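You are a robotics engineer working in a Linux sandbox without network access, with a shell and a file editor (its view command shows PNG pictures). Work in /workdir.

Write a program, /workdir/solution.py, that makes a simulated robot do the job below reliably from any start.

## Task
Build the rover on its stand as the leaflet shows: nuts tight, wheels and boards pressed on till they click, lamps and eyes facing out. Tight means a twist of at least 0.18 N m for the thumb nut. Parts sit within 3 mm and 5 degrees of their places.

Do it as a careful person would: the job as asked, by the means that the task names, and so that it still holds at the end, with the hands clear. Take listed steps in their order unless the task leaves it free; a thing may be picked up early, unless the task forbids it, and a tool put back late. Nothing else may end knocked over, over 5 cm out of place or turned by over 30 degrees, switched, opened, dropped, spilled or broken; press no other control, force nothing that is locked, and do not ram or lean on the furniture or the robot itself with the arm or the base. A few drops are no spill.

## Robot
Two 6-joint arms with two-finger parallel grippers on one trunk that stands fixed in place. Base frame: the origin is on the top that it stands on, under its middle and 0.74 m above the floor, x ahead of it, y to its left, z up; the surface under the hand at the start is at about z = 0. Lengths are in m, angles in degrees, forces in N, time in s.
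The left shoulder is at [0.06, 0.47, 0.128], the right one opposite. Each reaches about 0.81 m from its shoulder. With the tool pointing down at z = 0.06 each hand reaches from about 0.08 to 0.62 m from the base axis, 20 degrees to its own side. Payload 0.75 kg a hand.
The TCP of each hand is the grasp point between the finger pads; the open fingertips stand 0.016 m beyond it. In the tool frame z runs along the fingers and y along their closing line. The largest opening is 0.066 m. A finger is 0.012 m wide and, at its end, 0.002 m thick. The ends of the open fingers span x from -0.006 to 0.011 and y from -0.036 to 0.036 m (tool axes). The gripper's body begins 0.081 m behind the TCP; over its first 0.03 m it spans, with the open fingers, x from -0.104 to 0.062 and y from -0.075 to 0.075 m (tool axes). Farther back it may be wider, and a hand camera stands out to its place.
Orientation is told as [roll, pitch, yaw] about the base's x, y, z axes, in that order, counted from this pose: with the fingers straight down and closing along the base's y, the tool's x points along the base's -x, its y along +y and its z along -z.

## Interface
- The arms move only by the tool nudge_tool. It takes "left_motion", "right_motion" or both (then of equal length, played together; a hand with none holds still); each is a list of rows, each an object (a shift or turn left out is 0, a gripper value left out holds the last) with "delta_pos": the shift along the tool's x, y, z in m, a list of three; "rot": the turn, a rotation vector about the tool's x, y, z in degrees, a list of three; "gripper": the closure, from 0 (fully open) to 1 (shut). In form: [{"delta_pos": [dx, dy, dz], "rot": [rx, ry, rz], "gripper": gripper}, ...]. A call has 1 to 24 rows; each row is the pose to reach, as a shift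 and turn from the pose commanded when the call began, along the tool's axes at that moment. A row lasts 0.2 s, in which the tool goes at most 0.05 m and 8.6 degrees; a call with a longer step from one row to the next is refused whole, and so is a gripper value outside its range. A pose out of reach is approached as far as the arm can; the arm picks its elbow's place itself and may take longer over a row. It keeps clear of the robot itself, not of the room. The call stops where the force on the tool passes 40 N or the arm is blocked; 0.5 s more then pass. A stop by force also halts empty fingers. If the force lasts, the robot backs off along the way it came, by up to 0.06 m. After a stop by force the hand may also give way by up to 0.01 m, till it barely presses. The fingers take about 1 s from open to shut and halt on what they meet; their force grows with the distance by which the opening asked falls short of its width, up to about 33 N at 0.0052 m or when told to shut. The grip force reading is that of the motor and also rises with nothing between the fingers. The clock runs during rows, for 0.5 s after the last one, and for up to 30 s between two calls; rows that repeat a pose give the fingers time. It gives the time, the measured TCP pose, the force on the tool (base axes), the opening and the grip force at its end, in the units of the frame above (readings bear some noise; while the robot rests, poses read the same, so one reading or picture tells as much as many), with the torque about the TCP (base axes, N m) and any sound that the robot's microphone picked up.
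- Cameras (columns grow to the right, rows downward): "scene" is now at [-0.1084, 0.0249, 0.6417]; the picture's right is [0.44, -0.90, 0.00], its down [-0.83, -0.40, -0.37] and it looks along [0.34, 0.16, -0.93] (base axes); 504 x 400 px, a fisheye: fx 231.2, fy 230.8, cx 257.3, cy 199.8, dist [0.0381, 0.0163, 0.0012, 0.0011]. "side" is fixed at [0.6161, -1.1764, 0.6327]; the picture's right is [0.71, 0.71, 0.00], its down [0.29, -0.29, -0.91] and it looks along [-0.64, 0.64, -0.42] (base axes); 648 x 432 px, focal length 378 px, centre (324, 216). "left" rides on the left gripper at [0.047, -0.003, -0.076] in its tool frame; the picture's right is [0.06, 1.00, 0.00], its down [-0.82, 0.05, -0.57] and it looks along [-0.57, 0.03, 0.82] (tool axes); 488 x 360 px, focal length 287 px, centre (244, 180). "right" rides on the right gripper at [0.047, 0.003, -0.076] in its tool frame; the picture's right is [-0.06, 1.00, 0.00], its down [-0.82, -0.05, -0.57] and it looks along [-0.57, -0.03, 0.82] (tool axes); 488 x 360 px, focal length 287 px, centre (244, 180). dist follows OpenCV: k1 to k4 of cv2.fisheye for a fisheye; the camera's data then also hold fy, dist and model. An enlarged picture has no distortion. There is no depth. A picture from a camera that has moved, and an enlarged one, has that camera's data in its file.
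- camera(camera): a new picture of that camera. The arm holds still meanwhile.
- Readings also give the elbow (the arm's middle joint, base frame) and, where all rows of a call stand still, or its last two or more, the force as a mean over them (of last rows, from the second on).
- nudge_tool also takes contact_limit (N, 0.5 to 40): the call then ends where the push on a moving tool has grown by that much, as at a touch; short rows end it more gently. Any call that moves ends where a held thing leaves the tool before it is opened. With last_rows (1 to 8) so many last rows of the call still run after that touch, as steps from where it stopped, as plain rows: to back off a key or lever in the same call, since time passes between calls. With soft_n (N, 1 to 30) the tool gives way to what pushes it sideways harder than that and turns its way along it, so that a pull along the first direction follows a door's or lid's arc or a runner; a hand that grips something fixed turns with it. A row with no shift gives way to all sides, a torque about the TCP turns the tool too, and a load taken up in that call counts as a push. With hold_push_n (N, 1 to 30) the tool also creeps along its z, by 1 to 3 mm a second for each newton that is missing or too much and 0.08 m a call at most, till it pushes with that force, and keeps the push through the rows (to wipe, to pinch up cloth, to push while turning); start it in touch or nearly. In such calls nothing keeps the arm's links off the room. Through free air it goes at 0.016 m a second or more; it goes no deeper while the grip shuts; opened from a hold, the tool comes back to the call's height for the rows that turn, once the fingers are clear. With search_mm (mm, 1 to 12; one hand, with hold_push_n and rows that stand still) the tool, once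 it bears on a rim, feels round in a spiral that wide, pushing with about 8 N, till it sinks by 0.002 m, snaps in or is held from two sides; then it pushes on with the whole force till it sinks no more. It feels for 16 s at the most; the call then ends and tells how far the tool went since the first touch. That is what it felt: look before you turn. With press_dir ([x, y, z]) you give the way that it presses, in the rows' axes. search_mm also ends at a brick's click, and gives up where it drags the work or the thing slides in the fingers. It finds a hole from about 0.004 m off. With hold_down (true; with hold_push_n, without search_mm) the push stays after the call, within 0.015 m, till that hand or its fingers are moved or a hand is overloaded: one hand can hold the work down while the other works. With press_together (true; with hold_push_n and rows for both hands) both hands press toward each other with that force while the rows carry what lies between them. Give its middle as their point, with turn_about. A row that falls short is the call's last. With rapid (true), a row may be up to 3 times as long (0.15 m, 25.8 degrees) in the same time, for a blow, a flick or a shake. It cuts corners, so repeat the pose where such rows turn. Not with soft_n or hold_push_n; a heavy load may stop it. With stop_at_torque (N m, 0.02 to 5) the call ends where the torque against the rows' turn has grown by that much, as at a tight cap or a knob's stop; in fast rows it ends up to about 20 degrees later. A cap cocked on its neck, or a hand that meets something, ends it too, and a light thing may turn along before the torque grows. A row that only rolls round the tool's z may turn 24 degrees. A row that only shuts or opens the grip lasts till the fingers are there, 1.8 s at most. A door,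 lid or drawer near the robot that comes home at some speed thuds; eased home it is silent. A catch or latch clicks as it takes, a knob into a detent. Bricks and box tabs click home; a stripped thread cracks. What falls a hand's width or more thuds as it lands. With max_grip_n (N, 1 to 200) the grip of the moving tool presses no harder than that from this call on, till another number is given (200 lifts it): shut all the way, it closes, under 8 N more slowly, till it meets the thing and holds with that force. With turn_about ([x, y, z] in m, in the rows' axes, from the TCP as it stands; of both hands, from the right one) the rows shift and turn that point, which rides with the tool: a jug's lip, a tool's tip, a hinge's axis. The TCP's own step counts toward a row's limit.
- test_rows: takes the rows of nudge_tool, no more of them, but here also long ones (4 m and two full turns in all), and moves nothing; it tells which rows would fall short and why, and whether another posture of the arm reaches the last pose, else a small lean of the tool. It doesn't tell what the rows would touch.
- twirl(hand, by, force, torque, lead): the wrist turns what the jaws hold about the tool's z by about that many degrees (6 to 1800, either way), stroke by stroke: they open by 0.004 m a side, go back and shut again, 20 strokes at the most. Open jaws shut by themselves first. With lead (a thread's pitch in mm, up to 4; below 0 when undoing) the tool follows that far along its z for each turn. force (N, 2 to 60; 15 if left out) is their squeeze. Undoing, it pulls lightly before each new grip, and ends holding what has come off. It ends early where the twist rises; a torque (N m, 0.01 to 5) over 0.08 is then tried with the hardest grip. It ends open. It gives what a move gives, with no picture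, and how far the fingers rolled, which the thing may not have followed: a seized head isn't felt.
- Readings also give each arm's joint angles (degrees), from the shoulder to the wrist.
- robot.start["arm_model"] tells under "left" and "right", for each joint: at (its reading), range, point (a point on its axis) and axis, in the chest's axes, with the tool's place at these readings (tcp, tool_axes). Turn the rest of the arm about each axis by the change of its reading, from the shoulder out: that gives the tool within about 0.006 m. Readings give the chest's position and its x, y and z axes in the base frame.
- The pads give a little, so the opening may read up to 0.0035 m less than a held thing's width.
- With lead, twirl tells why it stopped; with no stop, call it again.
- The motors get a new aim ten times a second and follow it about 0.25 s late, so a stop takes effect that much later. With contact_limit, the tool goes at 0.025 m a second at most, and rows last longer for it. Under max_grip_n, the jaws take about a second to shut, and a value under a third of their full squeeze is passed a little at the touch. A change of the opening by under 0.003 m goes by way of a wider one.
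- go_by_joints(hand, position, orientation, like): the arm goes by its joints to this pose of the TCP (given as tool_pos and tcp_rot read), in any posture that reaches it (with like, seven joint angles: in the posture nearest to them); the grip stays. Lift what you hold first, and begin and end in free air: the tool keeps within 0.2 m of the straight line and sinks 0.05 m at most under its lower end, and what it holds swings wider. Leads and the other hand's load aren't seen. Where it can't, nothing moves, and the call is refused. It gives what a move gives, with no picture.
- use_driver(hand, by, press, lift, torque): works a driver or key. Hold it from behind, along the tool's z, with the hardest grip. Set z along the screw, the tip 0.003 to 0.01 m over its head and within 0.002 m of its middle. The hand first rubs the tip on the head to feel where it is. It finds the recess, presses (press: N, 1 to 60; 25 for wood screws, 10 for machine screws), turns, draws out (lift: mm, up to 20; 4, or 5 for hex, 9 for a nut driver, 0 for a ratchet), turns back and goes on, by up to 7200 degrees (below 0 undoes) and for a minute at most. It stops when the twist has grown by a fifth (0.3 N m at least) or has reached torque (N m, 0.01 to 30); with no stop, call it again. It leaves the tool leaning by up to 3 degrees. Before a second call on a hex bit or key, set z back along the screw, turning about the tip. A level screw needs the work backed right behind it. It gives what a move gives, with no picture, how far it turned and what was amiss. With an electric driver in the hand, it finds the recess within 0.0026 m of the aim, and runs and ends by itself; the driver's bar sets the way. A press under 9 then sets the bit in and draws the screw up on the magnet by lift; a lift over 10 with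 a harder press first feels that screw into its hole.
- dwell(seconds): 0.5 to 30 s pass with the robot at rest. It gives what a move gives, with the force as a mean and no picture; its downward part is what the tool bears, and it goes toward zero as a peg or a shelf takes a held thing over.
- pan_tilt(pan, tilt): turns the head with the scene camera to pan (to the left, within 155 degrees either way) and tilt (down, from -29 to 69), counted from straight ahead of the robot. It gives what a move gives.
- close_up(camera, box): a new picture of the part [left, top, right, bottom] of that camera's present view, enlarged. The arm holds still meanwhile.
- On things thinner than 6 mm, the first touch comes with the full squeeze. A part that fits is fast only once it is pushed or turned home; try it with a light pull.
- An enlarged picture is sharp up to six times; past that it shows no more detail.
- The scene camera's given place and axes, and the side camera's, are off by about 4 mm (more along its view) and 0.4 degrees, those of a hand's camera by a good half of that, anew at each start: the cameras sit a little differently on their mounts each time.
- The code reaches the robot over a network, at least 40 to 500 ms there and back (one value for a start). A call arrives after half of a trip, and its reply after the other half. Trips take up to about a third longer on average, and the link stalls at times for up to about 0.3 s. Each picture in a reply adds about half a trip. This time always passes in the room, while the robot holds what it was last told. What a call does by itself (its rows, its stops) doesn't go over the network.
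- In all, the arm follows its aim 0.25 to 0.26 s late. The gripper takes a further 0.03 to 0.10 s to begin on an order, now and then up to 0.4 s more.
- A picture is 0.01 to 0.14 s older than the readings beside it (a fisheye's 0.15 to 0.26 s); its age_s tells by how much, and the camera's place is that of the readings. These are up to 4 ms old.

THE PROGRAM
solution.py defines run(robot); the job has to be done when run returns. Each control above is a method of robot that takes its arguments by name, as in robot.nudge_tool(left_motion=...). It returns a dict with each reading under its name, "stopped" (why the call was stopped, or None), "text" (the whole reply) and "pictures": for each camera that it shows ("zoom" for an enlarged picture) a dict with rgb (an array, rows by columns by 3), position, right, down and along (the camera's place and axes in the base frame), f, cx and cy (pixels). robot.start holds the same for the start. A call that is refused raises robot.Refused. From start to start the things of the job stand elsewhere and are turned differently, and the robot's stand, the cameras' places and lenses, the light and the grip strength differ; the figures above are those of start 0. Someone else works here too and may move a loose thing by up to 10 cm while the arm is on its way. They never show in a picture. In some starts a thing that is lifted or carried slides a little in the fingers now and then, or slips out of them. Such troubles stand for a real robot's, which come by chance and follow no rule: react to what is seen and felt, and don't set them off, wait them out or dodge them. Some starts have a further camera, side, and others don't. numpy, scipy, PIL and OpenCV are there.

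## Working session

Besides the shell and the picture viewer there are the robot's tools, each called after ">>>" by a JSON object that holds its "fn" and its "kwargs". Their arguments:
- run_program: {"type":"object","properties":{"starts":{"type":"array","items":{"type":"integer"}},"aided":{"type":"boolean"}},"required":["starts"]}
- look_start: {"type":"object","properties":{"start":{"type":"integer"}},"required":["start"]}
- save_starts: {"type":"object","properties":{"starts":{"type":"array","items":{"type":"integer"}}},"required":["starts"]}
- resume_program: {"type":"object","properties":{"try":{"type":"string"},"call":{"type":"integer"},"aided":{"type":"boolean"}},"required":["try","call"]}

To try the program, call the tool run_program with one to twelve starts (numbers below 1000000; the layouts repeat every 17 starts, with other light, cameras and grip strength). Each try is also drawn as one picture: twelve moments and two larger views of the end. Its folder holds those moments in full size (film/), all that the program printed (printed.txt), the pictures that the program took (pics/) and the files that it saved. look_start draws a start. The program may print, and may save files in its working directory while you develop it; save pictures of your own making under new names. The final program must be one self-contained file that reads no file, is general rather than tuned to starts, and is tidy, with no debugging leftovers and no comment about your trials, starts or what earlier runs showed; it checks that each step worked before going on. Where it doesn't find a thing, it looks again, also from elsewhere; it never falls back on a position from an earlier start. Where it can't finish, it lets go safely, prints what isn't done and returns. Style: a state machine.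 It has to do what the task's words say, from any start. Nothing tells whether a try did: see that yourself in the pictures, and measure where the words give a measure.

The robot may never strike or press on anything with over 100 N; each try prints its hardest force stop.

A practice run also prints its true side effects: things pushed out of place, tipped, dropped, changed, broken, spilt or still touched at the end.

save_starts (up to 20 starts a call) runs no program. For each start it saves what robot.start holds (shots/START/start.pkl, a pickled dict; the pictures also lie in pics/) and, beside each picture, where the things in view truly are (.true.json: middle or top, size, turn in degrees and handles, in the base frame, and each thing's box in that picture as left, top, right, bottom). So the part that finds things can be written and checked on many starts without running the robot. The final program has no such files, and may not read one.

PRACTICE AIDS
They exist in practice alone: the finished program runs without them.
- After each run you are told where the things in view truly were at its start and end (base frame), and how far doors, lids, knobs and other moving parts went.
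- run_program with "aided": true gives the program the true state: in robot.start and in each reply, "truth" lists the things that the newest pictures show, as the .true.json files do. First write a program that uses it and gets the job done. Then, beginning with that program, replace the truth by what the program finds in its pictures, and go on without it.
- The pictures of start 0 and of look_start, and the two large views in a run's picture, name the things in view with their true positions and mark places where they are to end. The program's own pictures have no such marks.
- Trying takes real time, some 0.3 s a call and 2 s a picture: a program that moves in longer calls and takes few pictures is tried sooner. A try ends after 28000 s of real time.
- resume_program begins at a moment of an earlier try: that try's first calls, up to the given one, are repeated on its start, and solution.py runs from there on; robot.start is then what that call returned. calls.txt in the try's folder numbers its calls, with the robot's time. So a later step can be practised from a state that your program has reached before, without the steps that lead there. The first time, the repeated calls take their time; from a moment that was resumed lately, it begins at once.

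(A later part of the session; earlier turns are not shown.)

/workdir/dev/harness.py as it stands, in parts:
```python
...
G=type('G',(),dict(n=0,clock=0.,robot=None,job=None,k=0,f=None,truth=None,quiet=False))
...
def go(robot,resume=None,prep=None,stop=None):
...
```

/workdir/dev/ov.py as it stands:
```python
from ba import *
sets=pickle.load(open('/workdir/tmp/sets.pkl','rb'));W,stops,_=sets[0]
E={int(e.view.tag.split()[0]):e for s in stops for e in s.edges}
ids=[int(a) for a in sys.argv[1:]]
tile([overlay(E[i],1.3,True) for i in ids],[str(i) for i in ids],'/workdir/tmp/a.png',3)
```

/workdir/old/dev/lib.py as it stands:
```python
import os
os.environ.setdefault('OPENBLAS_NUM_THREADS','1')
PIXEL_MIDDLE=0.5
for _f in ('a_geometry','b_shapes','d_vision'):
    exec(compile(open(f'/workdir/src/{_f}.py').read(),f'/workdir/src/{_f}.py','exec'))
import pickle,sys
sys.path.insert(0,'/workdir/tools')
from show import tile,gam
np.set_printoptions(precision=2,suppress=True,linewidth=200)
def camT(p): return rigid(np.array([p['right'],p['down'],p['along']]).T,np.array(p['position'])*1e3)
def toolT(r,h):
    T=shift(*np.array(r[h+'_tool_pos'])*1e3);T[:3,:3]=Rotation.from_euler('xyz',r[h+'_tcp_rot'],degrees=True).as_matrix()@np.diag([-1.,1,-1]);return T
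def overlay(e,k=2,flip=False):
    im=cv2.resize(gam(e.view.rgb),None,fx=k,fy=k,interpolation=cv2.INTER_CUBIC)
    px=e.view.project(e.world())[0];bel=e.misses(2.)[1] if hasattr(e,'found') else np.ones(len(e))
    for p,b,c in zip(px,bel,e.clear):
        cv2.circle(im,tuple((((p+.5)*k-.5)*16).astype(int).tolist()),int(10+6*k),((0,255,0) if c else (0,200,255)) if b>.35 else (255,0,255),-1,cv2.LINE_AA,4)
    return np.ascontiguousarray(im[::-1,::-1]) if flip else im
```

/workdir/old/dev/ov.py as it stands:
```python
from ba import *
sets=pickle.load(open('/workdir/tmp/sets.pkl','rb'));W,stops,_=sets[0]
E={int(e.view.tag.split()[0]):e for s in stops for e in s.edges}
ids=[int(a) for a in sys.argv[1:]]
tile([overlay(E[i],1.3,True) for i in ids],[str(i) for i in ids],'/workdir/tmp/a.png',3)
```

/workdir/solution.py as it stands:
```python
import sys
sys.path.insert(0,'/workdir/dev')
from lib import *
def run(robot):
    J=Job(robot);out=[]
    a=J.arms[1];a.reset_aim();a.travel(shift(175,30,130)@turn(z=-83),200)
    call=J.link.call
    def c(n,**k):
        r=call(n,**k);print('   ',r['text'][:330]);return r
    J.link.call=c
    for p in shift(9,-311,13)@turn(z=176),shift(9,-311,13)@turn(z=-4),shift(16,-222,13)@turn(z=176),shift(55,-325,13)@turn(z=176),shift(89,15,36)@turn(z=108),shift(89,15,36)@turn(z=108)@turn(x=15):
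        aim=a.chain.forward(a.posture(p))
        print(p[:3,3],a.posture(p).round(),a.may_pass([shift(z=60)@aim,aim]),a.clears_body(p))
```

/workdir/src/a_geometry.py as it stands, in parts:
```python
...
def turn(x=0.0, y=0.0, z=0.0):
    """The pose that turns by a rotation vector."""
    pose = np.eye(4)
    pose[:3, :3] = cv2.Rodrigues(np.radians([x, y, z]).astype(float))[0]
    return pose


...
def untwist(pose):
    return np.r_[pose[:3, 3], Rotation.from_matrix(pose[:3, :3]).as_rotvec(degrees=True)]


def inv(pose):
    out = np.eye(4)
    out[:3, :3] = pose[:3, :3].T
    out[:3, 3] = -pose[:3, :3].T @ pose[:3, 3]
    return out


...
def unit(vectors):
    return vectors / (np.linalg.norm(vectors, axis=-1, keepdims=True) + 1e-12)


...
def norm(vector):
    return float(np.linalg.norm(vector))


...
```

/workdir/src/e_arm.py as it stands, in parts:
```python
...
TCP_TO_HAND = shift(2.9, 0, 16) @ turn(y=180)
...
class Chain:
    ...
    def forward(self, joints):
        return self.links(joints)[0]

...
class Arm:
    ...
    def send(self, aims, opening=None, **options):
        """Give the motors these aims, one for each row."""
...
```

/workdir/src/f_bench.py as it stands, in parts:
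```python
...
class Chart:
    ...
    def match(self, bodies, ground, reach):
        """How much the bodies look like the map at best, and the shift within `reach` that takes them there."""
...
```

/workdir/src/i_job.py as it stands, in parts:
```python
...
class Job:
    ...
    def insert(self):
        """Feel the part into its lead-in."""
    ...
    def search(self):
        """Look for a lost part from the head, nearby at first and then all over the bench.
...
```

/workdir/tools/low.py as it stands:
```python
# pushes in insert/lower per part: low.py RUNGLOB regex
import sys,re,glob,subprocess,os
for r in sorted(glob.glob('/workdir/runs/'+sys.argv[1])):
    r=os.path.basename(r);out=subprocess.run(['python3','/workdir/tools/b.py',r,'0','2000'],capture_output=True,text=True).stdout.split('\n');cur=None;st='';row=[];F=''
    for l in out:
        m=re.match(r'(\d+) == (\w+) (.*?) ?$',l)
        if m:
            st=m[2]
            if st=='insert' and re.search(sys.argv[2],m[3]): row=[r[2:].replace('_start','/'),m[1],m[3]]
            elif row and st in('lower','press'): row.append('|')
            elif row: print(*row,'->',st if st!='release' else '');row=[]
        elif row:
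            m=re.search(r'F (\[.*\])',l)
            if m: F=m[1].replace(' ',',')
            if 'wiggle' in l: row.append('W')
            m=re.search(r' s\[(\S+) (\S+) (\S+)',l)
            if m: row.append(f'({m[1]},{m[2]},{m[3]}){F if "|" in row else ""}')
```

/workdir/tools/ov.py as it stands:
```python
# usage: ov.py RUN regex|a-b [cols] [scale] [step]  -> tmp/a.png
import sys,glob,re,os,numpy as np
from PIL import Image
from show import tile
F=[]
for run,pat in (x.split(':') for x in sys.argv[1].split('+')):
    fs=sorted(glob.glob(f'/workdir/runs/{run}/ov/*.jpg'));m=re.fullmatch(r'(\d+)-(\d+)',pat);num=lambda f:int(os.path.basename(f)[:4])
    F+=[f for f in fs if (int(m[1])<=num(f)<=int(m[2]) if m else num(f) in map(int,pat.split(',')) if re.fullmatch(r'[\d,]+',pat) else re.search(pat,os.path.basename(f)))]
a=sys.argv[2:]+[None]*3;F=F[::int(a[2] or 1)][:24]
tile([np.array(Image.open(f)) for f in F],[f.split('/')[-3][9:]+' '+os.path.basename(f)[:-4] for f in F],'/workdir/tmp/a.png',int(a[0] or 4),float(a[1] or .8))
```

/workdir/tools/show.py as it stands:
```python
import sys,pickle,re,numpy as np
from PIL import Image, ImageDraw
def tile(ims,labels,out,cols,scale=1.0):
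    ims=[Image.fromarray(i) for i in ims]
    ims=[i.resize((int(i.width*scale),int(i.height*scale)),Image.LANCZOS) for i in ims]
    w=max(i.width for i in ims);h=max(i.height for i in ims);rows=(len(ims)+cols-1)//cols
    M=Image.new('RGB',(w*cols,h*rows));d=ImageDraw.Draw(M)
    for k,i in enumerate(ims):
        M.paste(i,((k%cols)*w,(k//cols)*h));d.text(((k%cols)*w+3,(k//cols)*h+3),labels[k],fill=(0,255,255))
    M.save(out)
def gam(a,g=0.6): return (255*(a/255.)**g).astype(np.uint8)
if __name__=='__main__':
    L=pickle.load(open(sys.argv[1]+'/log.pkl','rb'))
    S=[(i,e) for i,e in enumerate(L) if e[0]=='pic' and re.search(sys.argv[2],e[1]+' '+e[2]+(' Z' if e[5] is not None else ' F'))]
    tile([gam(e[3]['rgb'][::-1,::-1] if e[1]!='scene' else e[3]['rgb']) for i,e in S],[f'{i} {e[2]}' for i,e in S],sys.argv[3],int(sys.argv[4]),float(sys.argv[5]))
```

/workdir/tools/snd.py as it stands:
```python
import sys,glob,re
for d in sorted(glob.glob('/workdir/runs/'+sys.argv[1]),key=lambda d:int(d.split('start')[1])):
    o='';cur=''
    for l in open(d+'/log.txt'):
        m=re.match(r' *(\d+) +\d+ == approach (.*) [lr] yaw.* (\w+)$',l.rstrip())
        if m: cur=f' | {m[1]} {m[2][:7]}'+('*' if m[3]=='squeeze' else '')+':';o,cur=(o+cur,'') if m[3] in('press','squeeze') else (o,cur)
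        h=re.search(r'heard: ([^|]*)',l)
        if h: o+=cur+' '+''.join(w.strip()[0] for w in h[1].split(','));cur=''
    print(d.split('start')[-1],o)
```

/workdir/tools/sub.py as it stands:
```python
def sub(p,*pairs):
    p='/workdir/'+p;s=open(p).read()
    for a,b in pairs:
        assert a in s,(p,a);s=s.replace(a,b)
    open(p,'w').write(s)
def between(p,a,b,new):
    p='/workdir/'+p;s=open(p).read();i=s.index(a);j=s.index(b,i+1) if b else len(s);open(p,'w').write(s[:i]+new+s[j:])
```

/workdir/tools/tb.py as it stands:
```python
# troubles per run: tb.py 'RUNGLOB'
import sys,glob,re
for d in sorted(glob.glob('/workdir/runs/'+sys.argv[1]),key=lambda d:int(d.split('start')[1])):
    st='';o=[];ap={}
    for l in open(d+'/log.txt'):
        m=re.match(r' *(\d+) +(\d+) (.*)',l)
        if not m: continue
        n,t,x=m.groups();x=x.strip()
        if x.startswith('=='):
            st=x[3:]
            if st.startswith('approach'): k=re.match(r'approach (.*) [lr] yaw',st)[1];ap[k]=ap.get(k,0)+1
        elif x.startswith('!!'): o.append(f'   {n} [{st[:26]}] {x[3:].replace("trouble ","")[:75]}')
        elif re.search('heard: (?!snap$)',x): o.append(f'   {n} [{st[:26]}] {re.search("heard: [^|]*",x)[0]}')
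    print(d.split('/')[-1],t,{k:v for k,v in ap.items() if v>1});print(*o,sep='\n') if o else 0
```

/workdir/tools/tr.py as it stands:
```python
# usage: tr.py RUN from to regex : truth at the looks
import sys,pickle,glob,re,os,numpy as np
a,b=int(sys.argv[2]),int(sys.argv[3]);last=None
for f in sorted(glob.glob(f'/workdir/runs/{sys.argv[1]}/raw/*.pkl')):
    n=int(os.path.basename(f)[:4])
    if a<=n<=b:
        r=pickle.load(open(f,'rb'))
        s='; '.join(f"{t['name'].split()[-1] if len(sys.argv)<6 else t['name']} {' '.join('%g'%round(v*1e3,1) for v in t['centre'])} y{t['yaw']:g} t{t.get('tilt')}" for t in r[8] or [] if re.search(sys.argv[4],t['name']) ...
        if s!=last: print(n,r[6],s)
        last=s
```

```bash
cd /workdir && cat src/a_geometry.py && cat > tmp/e4.py <<'EOF'
import sys; sys.path.insert(0,'/workdir/tools')
from sub import *
between('src/e_arm.py','    def rows(self','    def send(','''    def rows(self, poses):
        """Poses as rows from the present aim. Their turns go on past half a turn."""
        back, rows, rot = TCP_TO_HAND @ inv(self.chain.forward(self.aim)), [], np.zeros(3)
        for pose in poses:
            move, short_way = np.split(untwist(back @ pose @ inv(TCP_TO_HAND)), 2)
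            long_way = short_way - 360 * unit(short_way)
            rot = long_way if norm(long_way - rot) < norm(short_way - rot) else short_way
            rows.append({'delta_pos': (move / 1e3).tolist(), 'rot': rot.tolist()})
        return rows

''')
EOF
python3 tmp/e4.py; sed -i 's/a.may_pass(\[shift(z=60)@aim,aim\]),//; s/\[:330\]/[:200]/' solution.py
```

```text
import copy
import re
from contextlib import suppress
from dataclasses import dataclass, replace
from itertools import chain, product
from operator import itemgetter

import cv2
import numpy as np
from scipy.spatial import ConvexHull
from scipy.spatial.transform import Rotation


# ---------------------------------------------------------------- geometry
# Lengths are in mm and angles in degrees; a pose is a 4 x 4 matrix.

def shift(x=0.0, y=0.0, z=0.0):
    pose = np.eye(4)
    pose[:3, 3] = x, y, z
    return pose


def turn(x=0.0, y=0.0, z=0.0):
    """The pose that turns by a rotation vector."""
    pose = np.eye(4)
    pose[:3, :3] = cv2.Rodrigues(np.radians([x, y, z]).astype(float))[0]
    return pose


def pivot(point, rotation):
    """The pose that turns by a rotation vector about a point."""
    return shift(*point) @ turn(*rotation) @ shift(*-np.asarray(point))


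def twist(six):
    return shift(*six[:3]) @ turn(*six[3:])


def untwist(pose):
    return np.r_[pose[:3, 3], Rotation.from_matrix(pose[:3, :3]).as_rotvec(degrees=True)]


def inv(pose):
    out = np.eye(4)
    out[:3, :3] = pose[:3, :3].T
    out[:3, 3] = -pose[:3, :3].T @ pose[:3, 3]
    return out


def rigid(axes, origin):
    """The pose nearest to these axes (columns) at this origin."""
    u, _, vt = np.linalg.svd(axes)
    pose = shift(*origin)
    pose[:3, :3] = u @ vt
    return pose


def carry(pose, points):
    return np.asarray(points, float) @ pose[:3, :3].T + pose[:3, 3]


def unit(vectors):
    return vectors / (np.linalg.norm(vectors, axis=-1, keepdims=True) + 1e-12)


def dot(a, b):
    return np.einsum('...i,...i->...', a, b)


def norm(vector):
    return float(np.linalg.norm(vector))


def wrap(angle, period=360.0):
    return (angle + period / 2) % period - period / 2


def heading(pose):
    return float(np.degrees(np.arctan2(pose[1, 0], pose[0, 0])))


def lean(pose):
    return float(np.degrees(np.arccos(np.clip(pose[2, 2], -1, 1))))
```

>>> {"fn": "run_program", "kwargs": {"starts": [13], "aided": true}}

```text
start 13: the program ran to its end; ended at 6 s after 8 calls; force stops 0; side effects: none; picture: runs/027_start13/film.png
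truly, at the start (base frame, m): build stand middle [0.177, 0.008, 0.02], turned -83.0 degrees; rover chassis middle [0.163, 0.283, 0.04], turned -86.0 degrees; battery pack middle [0.019, 0.289, 0.019], turned -86.0 degrees; rover deck middle [0.169, 0.18, 0.019], turned -86.0 degrees; range finder middle [0.055, -0.325, 0.018], turned -94.0 degrees; drive motor middle [0.217, -0.285, 0.015], turned -4.0 degrees; deck spacer middle [0.0, 0.21, 0.021], turned -86.0 degrees; light bar middle [0.016, -0.222, 0.013], turned 176.0 degrees; drive motor middle [0.222, -0.223, 0.015], turned -4.0 degrees; deck spacer middle [0.004, 0.158, 0.021], turned -86.0 degrees; light bar middle [0.009, -0.311, 0.013], turned 176.0 degrees; drive wheel middle [0.122, -0.347, 0.034], turned -4.0 degrees; drive wheel middle [0.211, -0.355, 0.034], turned -4.0 degrees; thumb nut middle [0.048, 0.213, 0.011], turned -86.0 degrees; thumb nut middle [0.052, 0.161, 0.011], turned -86.0 degrees; computer module middle [0.135, -0.207, 0.012], turned -94.0 degrees
truly, at the end (base frame, m): build stand middle [0.177, 0.008, 0.02], turned -83.0 degrees; rover chassis middle [0.163, 0.283, 0.04], turned -86.0 degrees; battery pack middle [0.019, 0.289, 0.019], turned -86.0 degrees; rover deck middle [0.169, 0.18, 0.019], turned -86.0 degrees; range finder middle [0.055, -0.325, 0.018], turned -94.0 degrees; drive motor middle [0.217, -0.285, 0.015], turned -4.0 degrees; deck spacer middle [0.0, 0.21, 0.021], turned -86.0 degrees; light bar middle [0.016, -0.222, 0.013], turned 176.0 degrees; drive motor middle [0.222, -0.223, 0.015], turned -4.0 degrees; deck spacer middle [0.004, 0.158, 0.021], turned -86.0 degrees; light bar middle [0.009, -0.311, 0.013], turned 176.0 degrees; drive wheel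 middle [0.122, -0.347, 0.034], turned -4.0 degrees; drive wheel middle [0.211, -0.355, 0.034], turned -4.0 degrees; thumb nut middle [0.048, 0.213, 0.011], turned -86.0 degrees; thumb nut middle [0.052, 0.161, 0.011], turned -86.0 degrees; computer module middle [0.135, -0.207, 0.012], turned -94.0 degrees
    right hand would fall short: row 6, 7, 8, 9 (row 6: the arm would meet the robot's body; short by 0.034 m and 0.0 degrees; no clear posture reaches the last pose from here; it does with the tool turne
[   9. -311.   13.] [109. -22. 153.  -0.  48. -67.] False
    right hand would fall short: row 6, 7, 8, 9 (row 6: the arm would meet the robot's body; short by 0.038 m and 0.0 degrees; no clear posture reaches the last pose from here; it does with the tool turne
[   9. -311.   13.] [107. -22. 153.   0.  48. 111.] False
    every row is in reach
[  16. -222.   13.] [101.  -5. 137.  -0.  47. -75.] True
    right hand would fall short: row 5, 6, 7, 8, 9 (row 5: the arm would meet the robot's body; short by 0.019 m and 5.0 degrees; no clear posture reaches the last pose from here; it does with the tool tu
[  55. -325.   13.] [ 93. -27. 157.  -0.  50. -83.] False
    right hand would fall short: row 6, 7 (row 6: the arm would meet the robot's body; short by 0.012 m and 0.0 degrees; another posture of the arm reaches the last pose)
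[89. 15. 36.] [ 87.  31.  78.  -0.  70. -21.] False
    every row is in reach
[89. 15. 36.] [ 81.  36.  71.  14.  80. -30.] True
```

```bash
cd /workdir; n=$(grep -m1 "== choose left wheel" runs/024_start6/log.txt | awk '{print $1}'); echo $n; cat > solution.py <<EOF
import sys
sys.path.insert(0,'/workdir/dev')
import harness
def run(robot): harness.go(robot,resume='/workdir/runs/024_start6/ck/$(printf %04d $n).pkl',stop=lambda J:harness.G.clock>2700 or J.setbacks>3)
EOF
python3 dev/mock.py 6 'wheel|spacer|nut|bar|finder' | tail -2; python3 tools/tb.py mock_start6
```

```text
213
Still running in the background as job /tmp/bash_jobs.1000/8920655212d7 (pid 9003).
```

```bash
cd /workdir && python3 tools/tb.py mock_start6; tail -5 runs/mock_start6/log.txt | cut -c1-200; which py-spy
```

```text
mock_start6 94 {}
   107 [choose rear spacer] PartLost no grip reaches it
   122 [choose rear spacer] PartLost no grip reaches it
   137 [choose rear spacer] PartLost no grip reaches it
   152 [choose rear spacer] PartLost no grip reaches it
   167 [choose rear spacer] PartLost no grip reaches it
   182 [choose rear spacer] PartLost no grip reaches it
   197 [choose rear spacer] PartLost no grip reaches it
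 210     93 fit#743 left hand [-0. 0.1 -0.1 -0.1 -0. -0. ] m 0.94/276 
 210     93 candidates 9s 1.17 [ 24. 155. 21.] [ 0. -0. -32.];
 210     93 fit#794 middle [-0. -0. -0. -0. -0. -0.] m 0.98/229 
 210     93 == choose rear spacer 
 211     94 move l to [340. 380. 190.] miss [-0.1 -0. 0.1 0. -0. 0. ] F [0 0 0]which: no py-spy in (/usr/local/sbin:/usr/local/bin:/usr/sbin:/usr/bin:/sbin:/bin)
```

```bash
cd /workdir && kill -- -$(cat /tmp/bash_jobs.1000/8920655212d7/pid); sleep 1; timeout 250 python3 dev/mock.py 6 '' | tail -2; python3 tools/tb.py mock_start6; cat solution.py
```

```text
The rover is built.
real 132 left 0
mock_start6 587 {'computer': 2}
   805 [press green board] heard: snap, pop
import sys
sys.path.insert(0,'/workdir/dev')
import harness
def run(robot): harness.go(robot,resume='/workdir/runs/024_start6/ck/0213.pkl',stop=lambda J:harness.G.clock>2700 or J.setbacks>3)
```

>>> {"fn": "resume_program", "kwargs": {"try": "024_start6", "call": 213, "aided": true}}

```text
start 6: the program ran to its end; ended at 1369 s after 1132 calls; force stops 0; side effects: none; picture: runs/028_start6/film.png
truly, at the start (base frame, m): build stand middle [0.159, 0.02, 0.02], turned -71.0 degrees; rover chassis middle [0.193, 0.276, 0.04], turned -88.0 degrees; battery pack middle [0.049, 0.287, 0.019], turned -88.0 degrees; rover deck middle [0.195, 0.173, 0.019], turned -88.0 degrees; range finder middle [0.057, -0.309, 0.018], turned -99.0 degrees; drive motor middle [0.222, -0.283, 0.015], turned -9.0 degrees; deck spacer middle [0.028, 0.209, 0.021], turned -88.0 degrees; light bar middle [0.026, -0.202, 0.013], turned 171.0 degrees; drive motor middle [0.232, -0.222, 0.015], turned -9.0 degrees; deck spacer middle [0.03, 0.157, 0.021], turned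 -88.0 degrees; light bar middle [0.011, -0.291, 0.013], turned 171.0 degrees; drive wheel middle [0.121, -0.336, 0.034], turned -9.0 degrees; drive wheel middle [0.209, -0.352, 0.034], turned -9.0 degrees; thumb nut middle [0.076, 0.21, 0.011], turned -88.0 degrees; thumb nut middle [0.078, 0.159, 0.011], turned -88.0 degrees; computer module middle [0.146, -0.198, 0.012], turned -99.0 degrees
truly, at the end (base frame, m): build stand middle [0.116, -0.031, 0.02], turned -73.0 degrees; rover chassis middle [0.119, -0.03, 0.049], turned -74.0 degrees; battery pack middle [0.116, -0.03, 0.049], turned -74.0 degrees; rover deck middle [0.11, -0.032, 0.073], turned -74.0 degrees; range finder middle [0.04, -0.053, 0.085], turned -73.0 degrees; drive motor middle [0.115, 0.007, 0.045], turned 16.0 degrees; deck spacer middle [0.065, -0.045, 0.051], turned -145.0 degrees; light bar middle [0.109, -0.007, 0.08], turned 106.0 degrees; drive motor middle [0.135, -0.063, 0.045], turned 17.0 degrees; deck spacer middle [0.168, -0.016, 0.051], turned -74.0 degrees; light bar middle [0.122, -0.054, 0.08], turned -74.0 degrees; drive wheel middle [0.09, 0.017, 0.045], turned 16.0 degrees; drive wheel middle [0.12, -0.085, 0.045], turned 17.0 degrees; thumb nut middle [0.065, -0.046, 0.079], turned -111.0 degrees; thumb nut middle [0.168, -0.016, 0.079], turned -105.0 degrees; computer module middle [0.116, -0.03, 0.08], turned -74.0 degrees
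The rover is built.
real 1709 left 0
```

```bash
cd /workdir; python3 tools/tb.py '028_*'; grep "== approach" runs/028_start6/log.txt | cut -c1-100; python3 tools/low.py '028_*' '.' | cut -c1-220; python3 tools/snd.py '02[48]_*' | cut -c1-400
```

```text
028_start6 1369 {'front nut': 2}
   0 [] SiteLost the hand does not see what it should
   957 [inspect front nut] Trouble it sits askew
   1190 [bring left light bar] SiteLost the hand does not see what it should
 251      0 == approach left wheel r yaw -99>-70 tilt 30 w 59.6 press
 298    273 == approach rear spacer l yaw 2>19 tilt 0 w 15.9 lower
 350    320 == approach front spacer l yaw 2>-26 tilt 0 w 15.9 lower
 402    369 == approach battery l yaw -88>-71 tilt 0 w 57.4 lower
 445    410 == approach deck l yaw 2>19 tilt 0 w 59.8 lower
 492    471 == approach rear nut l yaw 2>19 tilt 0 w 25.2 screw
 691    682 == approach front nut l yaw 2>17 tilt 0 w 25.2 screw
 962    979 == approach front nut l yaw 16>16 tilt 0 w 25.2 screw
1043   1053 == approach computer r yaw -9>16 tilt 0 w 29.6 press
1076   1084 == approach green board r yaw -9>16 tilt 0 w 29.6 press
1111   1118 == approach purple board r yaw -9>16 tilt 0 w 21.7 press
1144   1150 == approach blue board r yaw -9>16 tilt 0 w 21.7 press
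1178   1182 == approach left light bar r yaw -9>-74 tilt 0 w 51.6 lower
1250   1260 == approach right light bar r yaw -9>107 tilt 0 w 51.6 lower
1292   1296 == approach range finder r yaw -99>-73 tilt 0 w 15 lower
8/6 266 left wheel (-.3,-11.6,-.3) (0,-2.4,-.9) | (.2,-1.3,-.7)[3,18,-2] W (0,-.7,.4)[-4,-8,1] -> 
8/6 313 rear spacer (.8,.5,52.5) (-.1,-.1,42.2) | (-.3,.3,29.8)[1,-3,4] (.1,.1,20.1)[0,-1,4] (.1,.7,7.8)[1,-3,4] (.6,-.4,-.2)[2,-4,10] -> 
8/6 364 front spacer (.8,.1,53.7) (.2,.1,42.7) | (.6,.7,29.6)[-1,2,2] (.5,.8,20.4)[0,-2,4] (.6,.7,9.3)[0,-2,4] (.6,.6,.2)[0,-4,8] -> 
8/6 419 battery (.8,.4,18.5) (.7,.7,8.2) | (-.1,.7,-.1)[1,-2,6] -> 
8/6 456 deck (-.2,0,19.7) (0,.3,9.7) | (.4,-.8,4.5)[0,-4,15] W (0,-.8,2.8)[0,-3,12] W (-.1,-.4,.7)[0,-6,12] -> 
8/6 506 rear nut (-.8,.2,16.6) (.5,.2,6.4) -> screw
8/6 704 front nut (.2,.5,13.9) (.6,-1.5,6.1) -> screw
8/6 1056 computer (.3,-.7,9.9) (-.8,.8,.8) | -> 
8/6 1091 green board (-.7,.4,8.5) (-.7,.9,.9) | -> 
8/6 1124 purple board (-.5,-.2,10.2) (-.3,1.1,.9) | -> 
8/6 1157 blue board (-.2,-.9,8.7) (-.3,.2,1.2) | -> 
8/6 1204 left light bar (.4,.5,9.3) (-.9,-.2,1.7) | (-1.1,-.3,1.8)[-1,-5,4] W (-.9,-.4,1.9)[1,3,13] W (-.7,-.1,1.7)[0,4,12] -> 
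8/6 1266 right light bar (-.6,.3,9.2) (.1,.3,.3) | -> 
8/6 1310 range finder (-.5,0,11.3) (.2,1.4,4.4) W (0,-.7,2.1) | (-.1,-.9,-1.7)[0,1,5] -> 
1  | 194 right w: s | 245 left wh: s | 839 compute: s | 875 green b: s | 932 purple : s | 965 blue bo: s
4  | 152 right w: s | 204 left wh: s | 824 compute: s | 872 green b: s | 906 purple : s | 939 blue bo: s
6  | 170 right w: s
6  | 251 left wh: s | 1043 compute: s | 1076 green b: s | 1111 purple : s | 1144 blue bo: s
10  | 148 right w: s | 210 left wh: s | 810 compute: s | 843 green b: sp | 879 compute*: s | 900 purple : s | 933 blue bo: s
13  | 149 right w: s | 200 left wh: s | 818 compute: s | 855 green b: sp | 887 compute*: s | 913 purple : s | 946 blue bo: s
14  | 147 right w: s | 199 left wh: s | 930 compute: s | 1005 green b: s | 1059 purple : s | 1093 blue bo: s
15  | 167 right w: s | 212 left wh: s
17  | 147 right w: s | 189 left wh: s | 892 compute: s | 928 green b: s | 967 purple : s | 1004 blue bo: s
19  | 153 right w: s | 200 left wh: s | 801 compute: s | 835 green b: s | 877 purple : s | 916 blue bo: s
20  | 148 right w: s | 189 left wh: s | 874 compute: s | 907 green b: s | 941 purple : s | 973 blue bo: s
```

View /workdir/runs/028_start6/film.png

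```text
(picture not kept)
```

```bash
cd /workdir && cat > tools/nut.py <<'EOF'
# per nut: strokes and torque. nut.py RUNGLOB
import sys,re,glob,os
for r in sorted(glob.glob('/workdir/runs/'+sys.argv[1])):
    row=[];st='';cur=[]
    for l in open(r+'/log.txt'):
        m=re.match(r' *(\d+) +\d+ == (\w+) (.*?) ?$',l)
        if m:
            if st=='tighten': print(*row,'|',' '.join(f'{t:.2f}' for t,o in cur),f'o{cur[-1][1]}' if cur else '','->',m[2]);row=[];cur=[]
            st=m[2]
            if st=='screw': row=[os.path.basename(r)[1:].replace('_start','/'),m[1],m[3][:5]];n=0;W=[]
            if st=='tighten': row+=[f'{n}x{max(W)-min(W):.0f}']
        m=re.search(r'roll (\S+) lag (\S+) axis (\[.*\]) T (\S+) (\S+) (\S+)',l)
        if m and st=='screw': W.append(float(m[1]));n+=float(m[6])<30
        if m and st=='tighten':
            if float(m[6])<30: cur.append((float(m[5]),m[6]))
            elif cur: row.append(f'{max(cur)[0]:.2f}'.replace('0.','.'));cur=[]
EOF
python3 tools/nut.py '02[48]_*'; python3 tools/b.py 028_start6 940 975 'roll' | cut -c1-150;  python3 tools/tr.py 028_start6 880 1045 'nut' | cut -c1-200; python3 tools/b.py 028_start6 1186 1206 | cut -c1-150; python3 tools/ov.py '028_start6:953-957+028_start6:1190-1204' 4 0.8
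```

```text
24/1 463 rear  11x180 .03 .02 .05 .01 .13 | 0.04 -0.05 0.11 0.20 0.22 0.26 0.31 o22.6 -> release
24/1 682 front 11x180 .01 .02 .02 .02 .09 | 0.02 0.03 0.14 0.15 0.22 0.25 0.30 o22.5 -> release
24/10 418 rear  11x180 .01 .02 .02 .03 .25 | 0.27 0.25 0.17 0.06 -0.03 0.19 0.35 o22.8 -> release
24/10 619 front 11x180 .00 .01 .01 .04 .02 .25 | 0.28 0.34 o23.3 -> release
24/13 414 rear  11x180 -.01 -.00 .01 .01 .15 | 0.04 0.02 0.13 0.19 0.22 0.25 0.33 o22.7 -> release
24/13 611 front 11x180 .02 .04 .02 .04 .15 .25 | 0.29 0.34 o23.3 -> release
24/14 440 rear  11x180 .03 -.00 .02 .02 .11 | 0.07 -0.01 0.17 0.18 0.24 0.28 0.31 o23.3 -> release
24/14 689 front 11x180 .02 .02 -.01 -.00 .01 .04 .24 | 0.26 0.31 o23.4 -> release
24/17 404 rear  11x180 -.01 -.00 .01 .01 .00 .01 .06 | -0.06 0.05 0.06 0.11 0.15 0.17 0.24 0.27 0.32 o23.0 -> release
24/17 692 front 11x180 .02 .04 .04 .02 .05 .21 | 0.23 0.30 o23.1 -> release
24/19 416 rear  11x180 .01 -.01 -.01 -.02 .10 | -0.05 0.03 0.14 0.18 0.22 0.25 0.30 o22.9 -> release
24/19 615 front 11x180 .04 .04 .06 .04 .27 | 0.18 0.11 0.05 0.02 0.08 0.24 0.33 o22.9 -> release
24/20 456 rear  11x179 .01 .04 .02 .02 .13 | 0.04 -0.05 0.18 0.17 0.28 0.30 o22.9 -> release
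24/20 661 front 11x180 .00 .03 .01 .00 .02 .05 | 0.05 0.04 -0.01 -0.09 0.11 0.11 0.19 0.21 0.30 o22.8 -> release
24/4 449 rear  11x179 .00 .00 -.01 .06 | 0.06 0.11 0.13 0.17 0.18 0.28 0.29 o22.6 -> release
24/4 625 front 11x180 .01 .01 .02 .04 | 0.07 0.08 0.15 0.18 0.21 0.27 0.31 o23.1 -> release
28/6 514 rear  11x180 .01 -.00 -.01 .03 | 0.02 0.06 0.05 0.09 0.11 0.18 0.26 0.28 0.31 o24.0 -> release
28/6 711 front 14x144 .05 .03 .02 .04 .03 .07 | 0.06 0.06 0.12 0.17 0.21 0.23 0.29 0.35 o23.0 -> release
28/6 973 front 0x0 .26 .29 | 0.29 o24.1 -> release
947 == release front nut 
949 grip 32.2 -> 31.9 .0
950 mv z102 [-.1 .3 -1.7] F [-1 -1 -6]
950 == inspect front nut 
952 mv z119 [0 .6 -.1] F [1 1 -4]
955 mv z119 [.1 -.4 -.3] F [-1 -15 2]
957 m.76/206 s[-1.2 -.3 2.6 -.3 -.8 .4] g2
957 !! trouble Trouble it sits askew
957 == retreat front nut 
959 grip 66.0 -> 65.8 .1
960 mv z143 [.2 .5 -2.1] F [0 0 -6]
960 == choose front nut 
962 == approach front nut l yaw 16>16 tilt 0 w 25.2 screw
963 mv z122 [.2 .4 -1] F [0 14 -4]
965 m.77/112 s[-1.1 -.6 2.6 0 0 0] 
965 == take front nut 
966 mv z93 [-.3 .7 -1.3] F [0 3 2]
967 m.81/44 s[-1.4 -.6 2.5 0 0 0] 
968 mv z80 [-.5 -.2 -1.2] F [1 -4 3]
969 mv z80 [-.1 .8 -1.2] F [0 -7 -1]
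970 mv z80 [.3 -.3 .3] F [0 -2 -4]
971 grip 0 -> 24.2 26.1
973 m.75/82 s[-1.8 -1.4 2.5 -.2 .2 .1] h[-.3 0 -.4 0 .1 0] 
973 == screw front nut 
975 grip 34.0 -> 34.0 .1
883 tighten nut 65 -48 79 y64 t0; nut 169 -16 79 y-104 t0
902 tighten nut 65 -48 79 y19 t0; nut 169 -16 79 y-104 t0
918 tighten nut 65 -47 79 y-25 t0; nut 169 -16 79 y-104 t0
934 tighten nut 65 -47 79 y-70 t0; nut 168 -16 79 y-105 t0
954 inspect nut 65 -46 79 y-107 t0; nut 168 -16 79 y-106 t0
973 take nut 65 -46 79 y-107 t0; nut 169 -16 79 y-105 t0
977 screw nut 65 -46 79 y-107 t0; nut 168 -15 79 y-105 t0
1004 tighten nut 65 -45 79 y-109 t0; nut 168 -16 79 y-106 t0
1021 tighten nut 64 -45 79 y-111 t0; nut 168 -16 79 y-106 t0
1036 inspect nut 65 -45 79 y-111 t0; nut 168 -16 79 y-106 t0
1187 m.96/198 h[-.8 -.1 1 0 -.2 -.3] 
1188 mv z28 [-.4 0 -.3] F [-1 0 -7]
1188 == bring left light bar 
1189 mv z129 [.7 -.7 1.4] F [1 3 3]
1190 right hand [-.5 2.4 -.3 -.6 -.1 .3] m.35/408
1190 !! trouble SiteLost the hand does not see what it should
1190 == retreat left light bar 
1192 mv z190 [0 .4 .4] F [7 3 1]
1199 stand [1.1 -1.6 0 0 0 .6] m.81/580
1199 refind stand [110.6 -30.3 0] 16.5
1199 == bring left light bar 
1200 mv z129 [-.3 .3 -.9] F [0 3 2]
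1201 right hand [-2.8 -1.3 .2 -1 .2 .3] m.77/387
1202 mv z107 [-.4 -.5 -.9] F [0 2 4]
1204 m.98/264 s[-.5 -.3 26.8 -.3 -.2 .3] h[-.7 0 1.4 0 -.2 -.3] 
1204 == insert left light bar 
1205 mv z88 [.4 .5 -.3] F [0 1 4]
```

View /workdir/tmp/a.png

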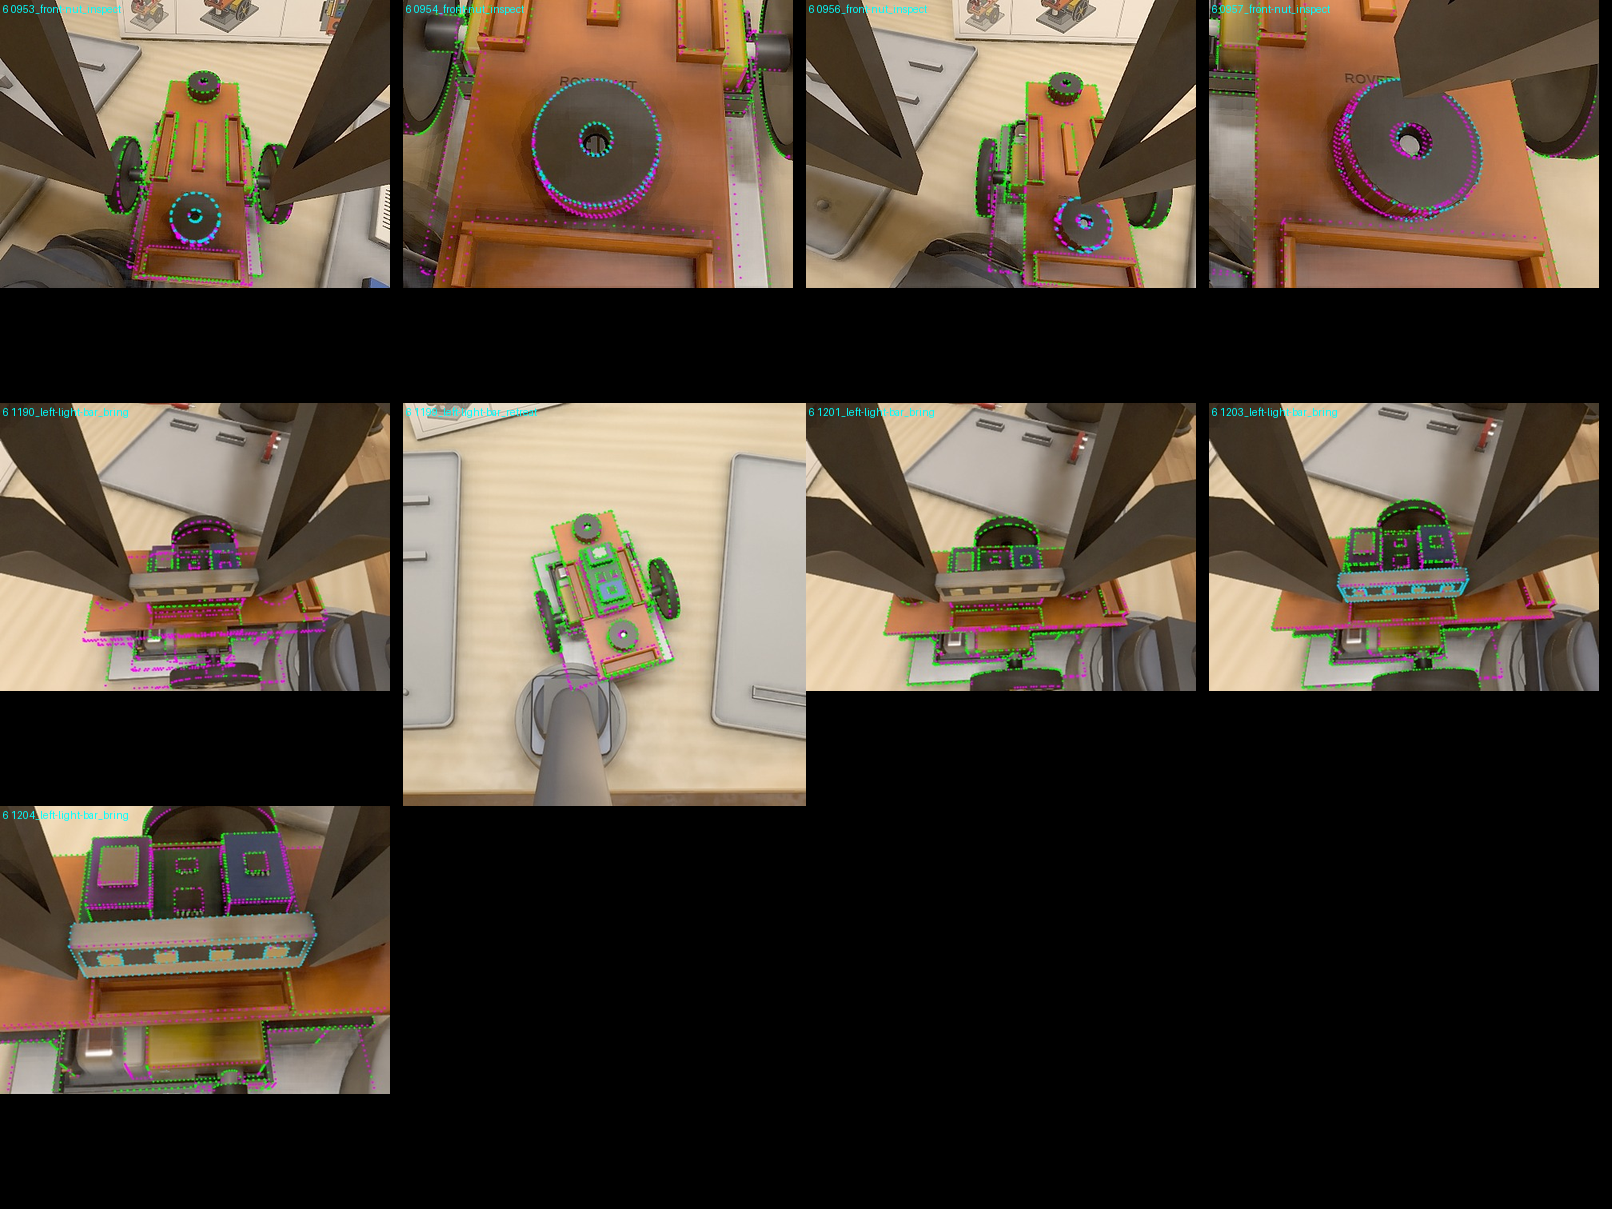

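```bash
cd /workdir && cat dev/rawlib.py; sed -n 95,205p src/d_vision.py
```

```text
import harness
from lib import *
_J={}
def loadck(f): return mend(pickle.load(open(f,'rb')))
def mend(J):
    J.bench.scene=[J.bench.table,*J.bench.things];F=Bench(None,J.arms);J.bench.stand.shape=F.stand.shape;J.bench.table.shape=F.table.shape
    for a in J.arms:
        a.hand.shape=GRIPPER_BODY
        for f,s in zip(a.fingers,(1,-1)): f.shape=finger_shape(s)
    return J
def raw(run,n): return pickle.load(open(f'/workdir/runs/{run}/raw/{n:04d}.pkl','rb'))
def load(run,n):
    """J, arm, views, raw for a saved look. raw: 0 side 1 views 2 tree 3 hand 4 opening 5 doubt 6 state 7 part 8 truth 9 site"""
    if run not in _J: _J[run]=loadck(sorted(glob.glob(f'/workdir/runs/{run}/ck/*.pkl'))[1])
    J=_J[run];r=raw(run,n);arm=next(a for a in J.arms if a.side==r[0])
    by={b.name:b for b in J.bench.things+[a.hand for a in J.arms]+[arm.pads]}
    for k,(p,l) in r[2].items(): by[k].parent=by.get(p);by[k].local=l
    for a in J.arms: a.hand.pose=a.home
    arm.hand.pose=r[3];arm.set_opening(r[4]);arm.site=by.get(r[9]);V=[]
    for i,(png,f,c,l) in enumerate(r[1]):
        V.append(View(dict(rgb=cv2.imdecode(png,1),f=f,cx=c[0]+.5,cy=c[1]+.5),Body('zoom',arm.camera,l) if i else arm.camera,arm.fingers))
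    return J,arm,V,r
def looks(run): return [int(os.path.basename(f)[:4]) for f in sorted(glob.glob(f'/workdir/runs/{run}/raw/*.pkl'))]
NAMES={'chassis':'chassis','motor':'motor','wheel':'wheel','spacer':'spacer','battery':'battery','deck':'rover deck','nut':'nut','computer':'computer','green':'shield','bar':'light bar','finder':'finder','stand':'stand'}
def true_of(B,r,part):
    """truth entry of a part and the error of its middle against the truth, both relative to the stand"""
    key=next((v for k,v in NAMES.items() if k in part.name),None);T=r[8] or []
    st=[t for t in T if 'stand' in t['name']];c=[t for t in T if key and key in t['name']]
    if not st or not c: return None,None
    off=np.multiply(st[0]['centre'],1e3)-B.stand.middle
    t=min(c,key=lambda t:norm(np.multiply(t['centre'],1e3)-off-part.middle))
    return t,part.middle+off-np.multiply(t['centre'],1e3)
def fit_hand(J,arm,V,r):
    doubt=1.3*r[5]+[0.3,0.3,0.1,0.03,0.03,0.1];sure=doubt[:3].max()<1.5
    return J.bench.locate(V,J.bench.group(arm.site),arm.hand,doubt,[np.eye(4)],0 if sure else np.clip(4*doubt[:3].max(),10,50))

    def world(self):
        poses = np.array([body.pose for body in self.bodies])[self.body]
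        return np.einsum('nij,nj->ni', poses[:, :3, :3], self.points) + poses[:, :3, 3]

    def contrast(self, slope, level):
        """How much a colour slope across each edge point is like the one expected there."""
        size = np.linalg.norm(slope, axis=-1)
        agree = dot(slope, self.step[:, None]) / (size + 1e-6)
        size = size * np.where(self.clear[:, None], np.clip(0.4 + agree, 0.05, 1), 1)
        ratio = (size / (3.0 + 0.045 * level)) ** 2
        return size, ratio / (1 + ratio)

    def seek(self, reach):
        """Keep the best few edges within `reach` pixels of each point, along its normal."""
        steps = np.arange(-reach - 2, reach + 3)
        line = self.pixels[:, None] + steps[None, :, None] * self.normal[:, None]
        profile = sum(self.view.sample(line + s * self.along[:, None]) for s in (-1.5, 0, 1.5)) / 3
        size, strength = self.contrast((profile[:, 2:] - profile[:, :-2]) / 2, profile[:, 1:-1].mean(-1))
        before, here, after = size[:, :-2], size[:, 1:-1], size[:, 2:]
        around = cv2.dilate(size.astype(np.float32), np.ones((1, 7), np.uint8))[:, 1:-1]
        peaks = strength[:, 1:-1] * ((here > before) & (here >= after)) * here / (around + 1e-6)
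        peaks *= self.view.contains(line[:, 2:-2], 1)
        place = steps[2:-2] + np.clip((after - before) / (2 * (2 * here - before - after) + 1e-6), -0.5, 0.5)
        best = np.argsort(-peaks, axis=1)[:, :4]
        self.found, self.strength = (np.take_along_axis(a, best, axis=1) for a in (place, peaks))

    def misses(self, width):
        """Each point's distance to its likeliest edge in pixels, and the belief in that edge."""
        pixels, seen = self.view.project(self.world())
        miss = self.found - dot(pixels - self.pixels, self.normal)[:, None]
        width = np.maximum(width, 0.2 * self.scale)[:, None]
        belief = self.strength / (1 + (miss / width) ** 2) ** 2
        best = belief.argmax(1)[:, None]
        return np.take_along_axis(miss, best, 1)[:, 0], np.take_along_axis(belief, best, 1)[:, 0], seen

    def slopes(self, seen):
        """How each point moves across its edge in the picture as it moves in the room."""
        across = np.c_[self.normal, -dot(self.normal, seen[:, :2]) / seen[:, 2]] * self.view.f / seen[:, 2:]
        return across @ self.view.camera.pose[:3, :3].T

    def trust(self, belief, width, worth):
        return self.weight * belief / ((0.6 ** 2 + (0.25 * self.scale) ** 2) / worth + (0.3 * width) ** 2)

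    def slide(self, reach):
        """The shift of all points within `reach` pixels that meets most edges, and its score."""
        pitch = max(1.5, reach / 14)
        image = cv2.GaussianBlur(self.view.smooth, (0, 0), 0.6 * pitch)
        grid = np.arange(-reach, reach + 0.1, pitch)
        shifts = np.stack(np.meshgrid(grid, grid), axis=-1).reshape(-1, 2)
        at, half = (self.pixels[:, None] + shifts).astype(np.float32), 0.6 * pitch * self.normal[:, None]
        outer, inner = self.view.sample(at + half, image), self.view.sample(at - half, image)
        strength = self.contrast((outer - inner) / 3, (outer[..., 1] + inner[..., 1]) / 2)[1]
        score = self.weight @ strength / self.weight.sum() * (1 - 0.1 * dot(shifts, shifts) / reach ** 2)
        return shifts[score.argmax()], score.max()


class Fit:
    """Moves the bodies in `free` till the edges of `bodies` lie on those in the views.

    `free` gives each movable body's doubt along and about its own axes. `reaches` are the
    search ranges of the rounds in pixels; `slide` is that of a first rough shift."""

    MOST_POINTS = 50  # points on one edge share their errors, so many are worth no more than this

    def __init__(self, views, bodies, scene, free, reaches=(10, 4), slide=0):
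        self.free = list(free)
        self.first = [body.local for body in self.free]
        self.stiffness = 1 / np.maximum(np.concatenate([free[body] for body in self.free]), 1e-4) ** 2
        for count, reach in enumerate(reaches):
            self.edges = [edges for edges in (Edges(view, bodies, scene) for view in views) if len(edges)]
            for edges in self.edges:
                if slide and not count:
                    sparse = Edges(edges.view, bodies, scene, gap=max(5, len(edges) / 40))
                    edges.pixels = edges.pixels + (sparse if len(sparse) else edges).slide(slide)[0]
                edges.seek(reach)
            if slide and not count:
                self.step(None)
            for width in np.geomspace(reach * 0.7, max(1.0, reach / 6), 6):
                self.step(width)

    def step(self, width):
        gone = np.concatenate([untwist(inv(first) @ body.local) for body, first in zip(self.free, self.first)])
        normal, pull = np.diag(self.stiffness), -self.stiffness * gone
        worth = 1 / (1 + sum(edges.weight.sum() for edges in self.edges) / self.MOST_POINTS)
        for edges in self.edges:
            miss, belief, seen = edges.misses(width or 1)
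            if width is None:
                miss, belief = dot(edges.pixels - edges.view.project(edges.world())[0], edges.normal), 0.01
            rows, trust = self.jacobian(edges, seen), edges.trust(belief, width or 10, worth)
            normal, pull = normal + rows.T @ (rows * trust[:, None]), pull + rows.T @ (trust * miss)
        self.covariance = np.linalg.inv(normal)
        for body, change in zip(self.free, (self.covariance @ pull).reshape(-1, 6)):
            body.local = body.local @ twist(change)

    def jacobian(self, edges, seen):
        slope, points, columns = edges.slopes(seen), edges.world(), []
        for body in self.free:
            sign = np.array([b.rides_on(body) for b in edges.bodies], float) - edges.view.camera.rides_on(body)
            pose = body.pose
            local = slope @ pose[:3, :3] * sign[edges.body, None]
            columns += [local, np.radians(np.cross(carry(inv(pose), points), local))]
        return np.hstack(columns)

    def match(self, bodies=None):
        """The share of the bodies' edge points that lie on edges, and how many were in sight."""
        met = total = 0.0
        for edges in self.edges:
            weight = edges.weight * np.array([bodies is None or body in bodies for body in edges.bodies])[edges.body]
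            met, total = met + weight @ np.minimum(1, 2 * edges.misses(2.0)[1]), total + weight.sum()
        return met / max(total, 1e-6), total
```

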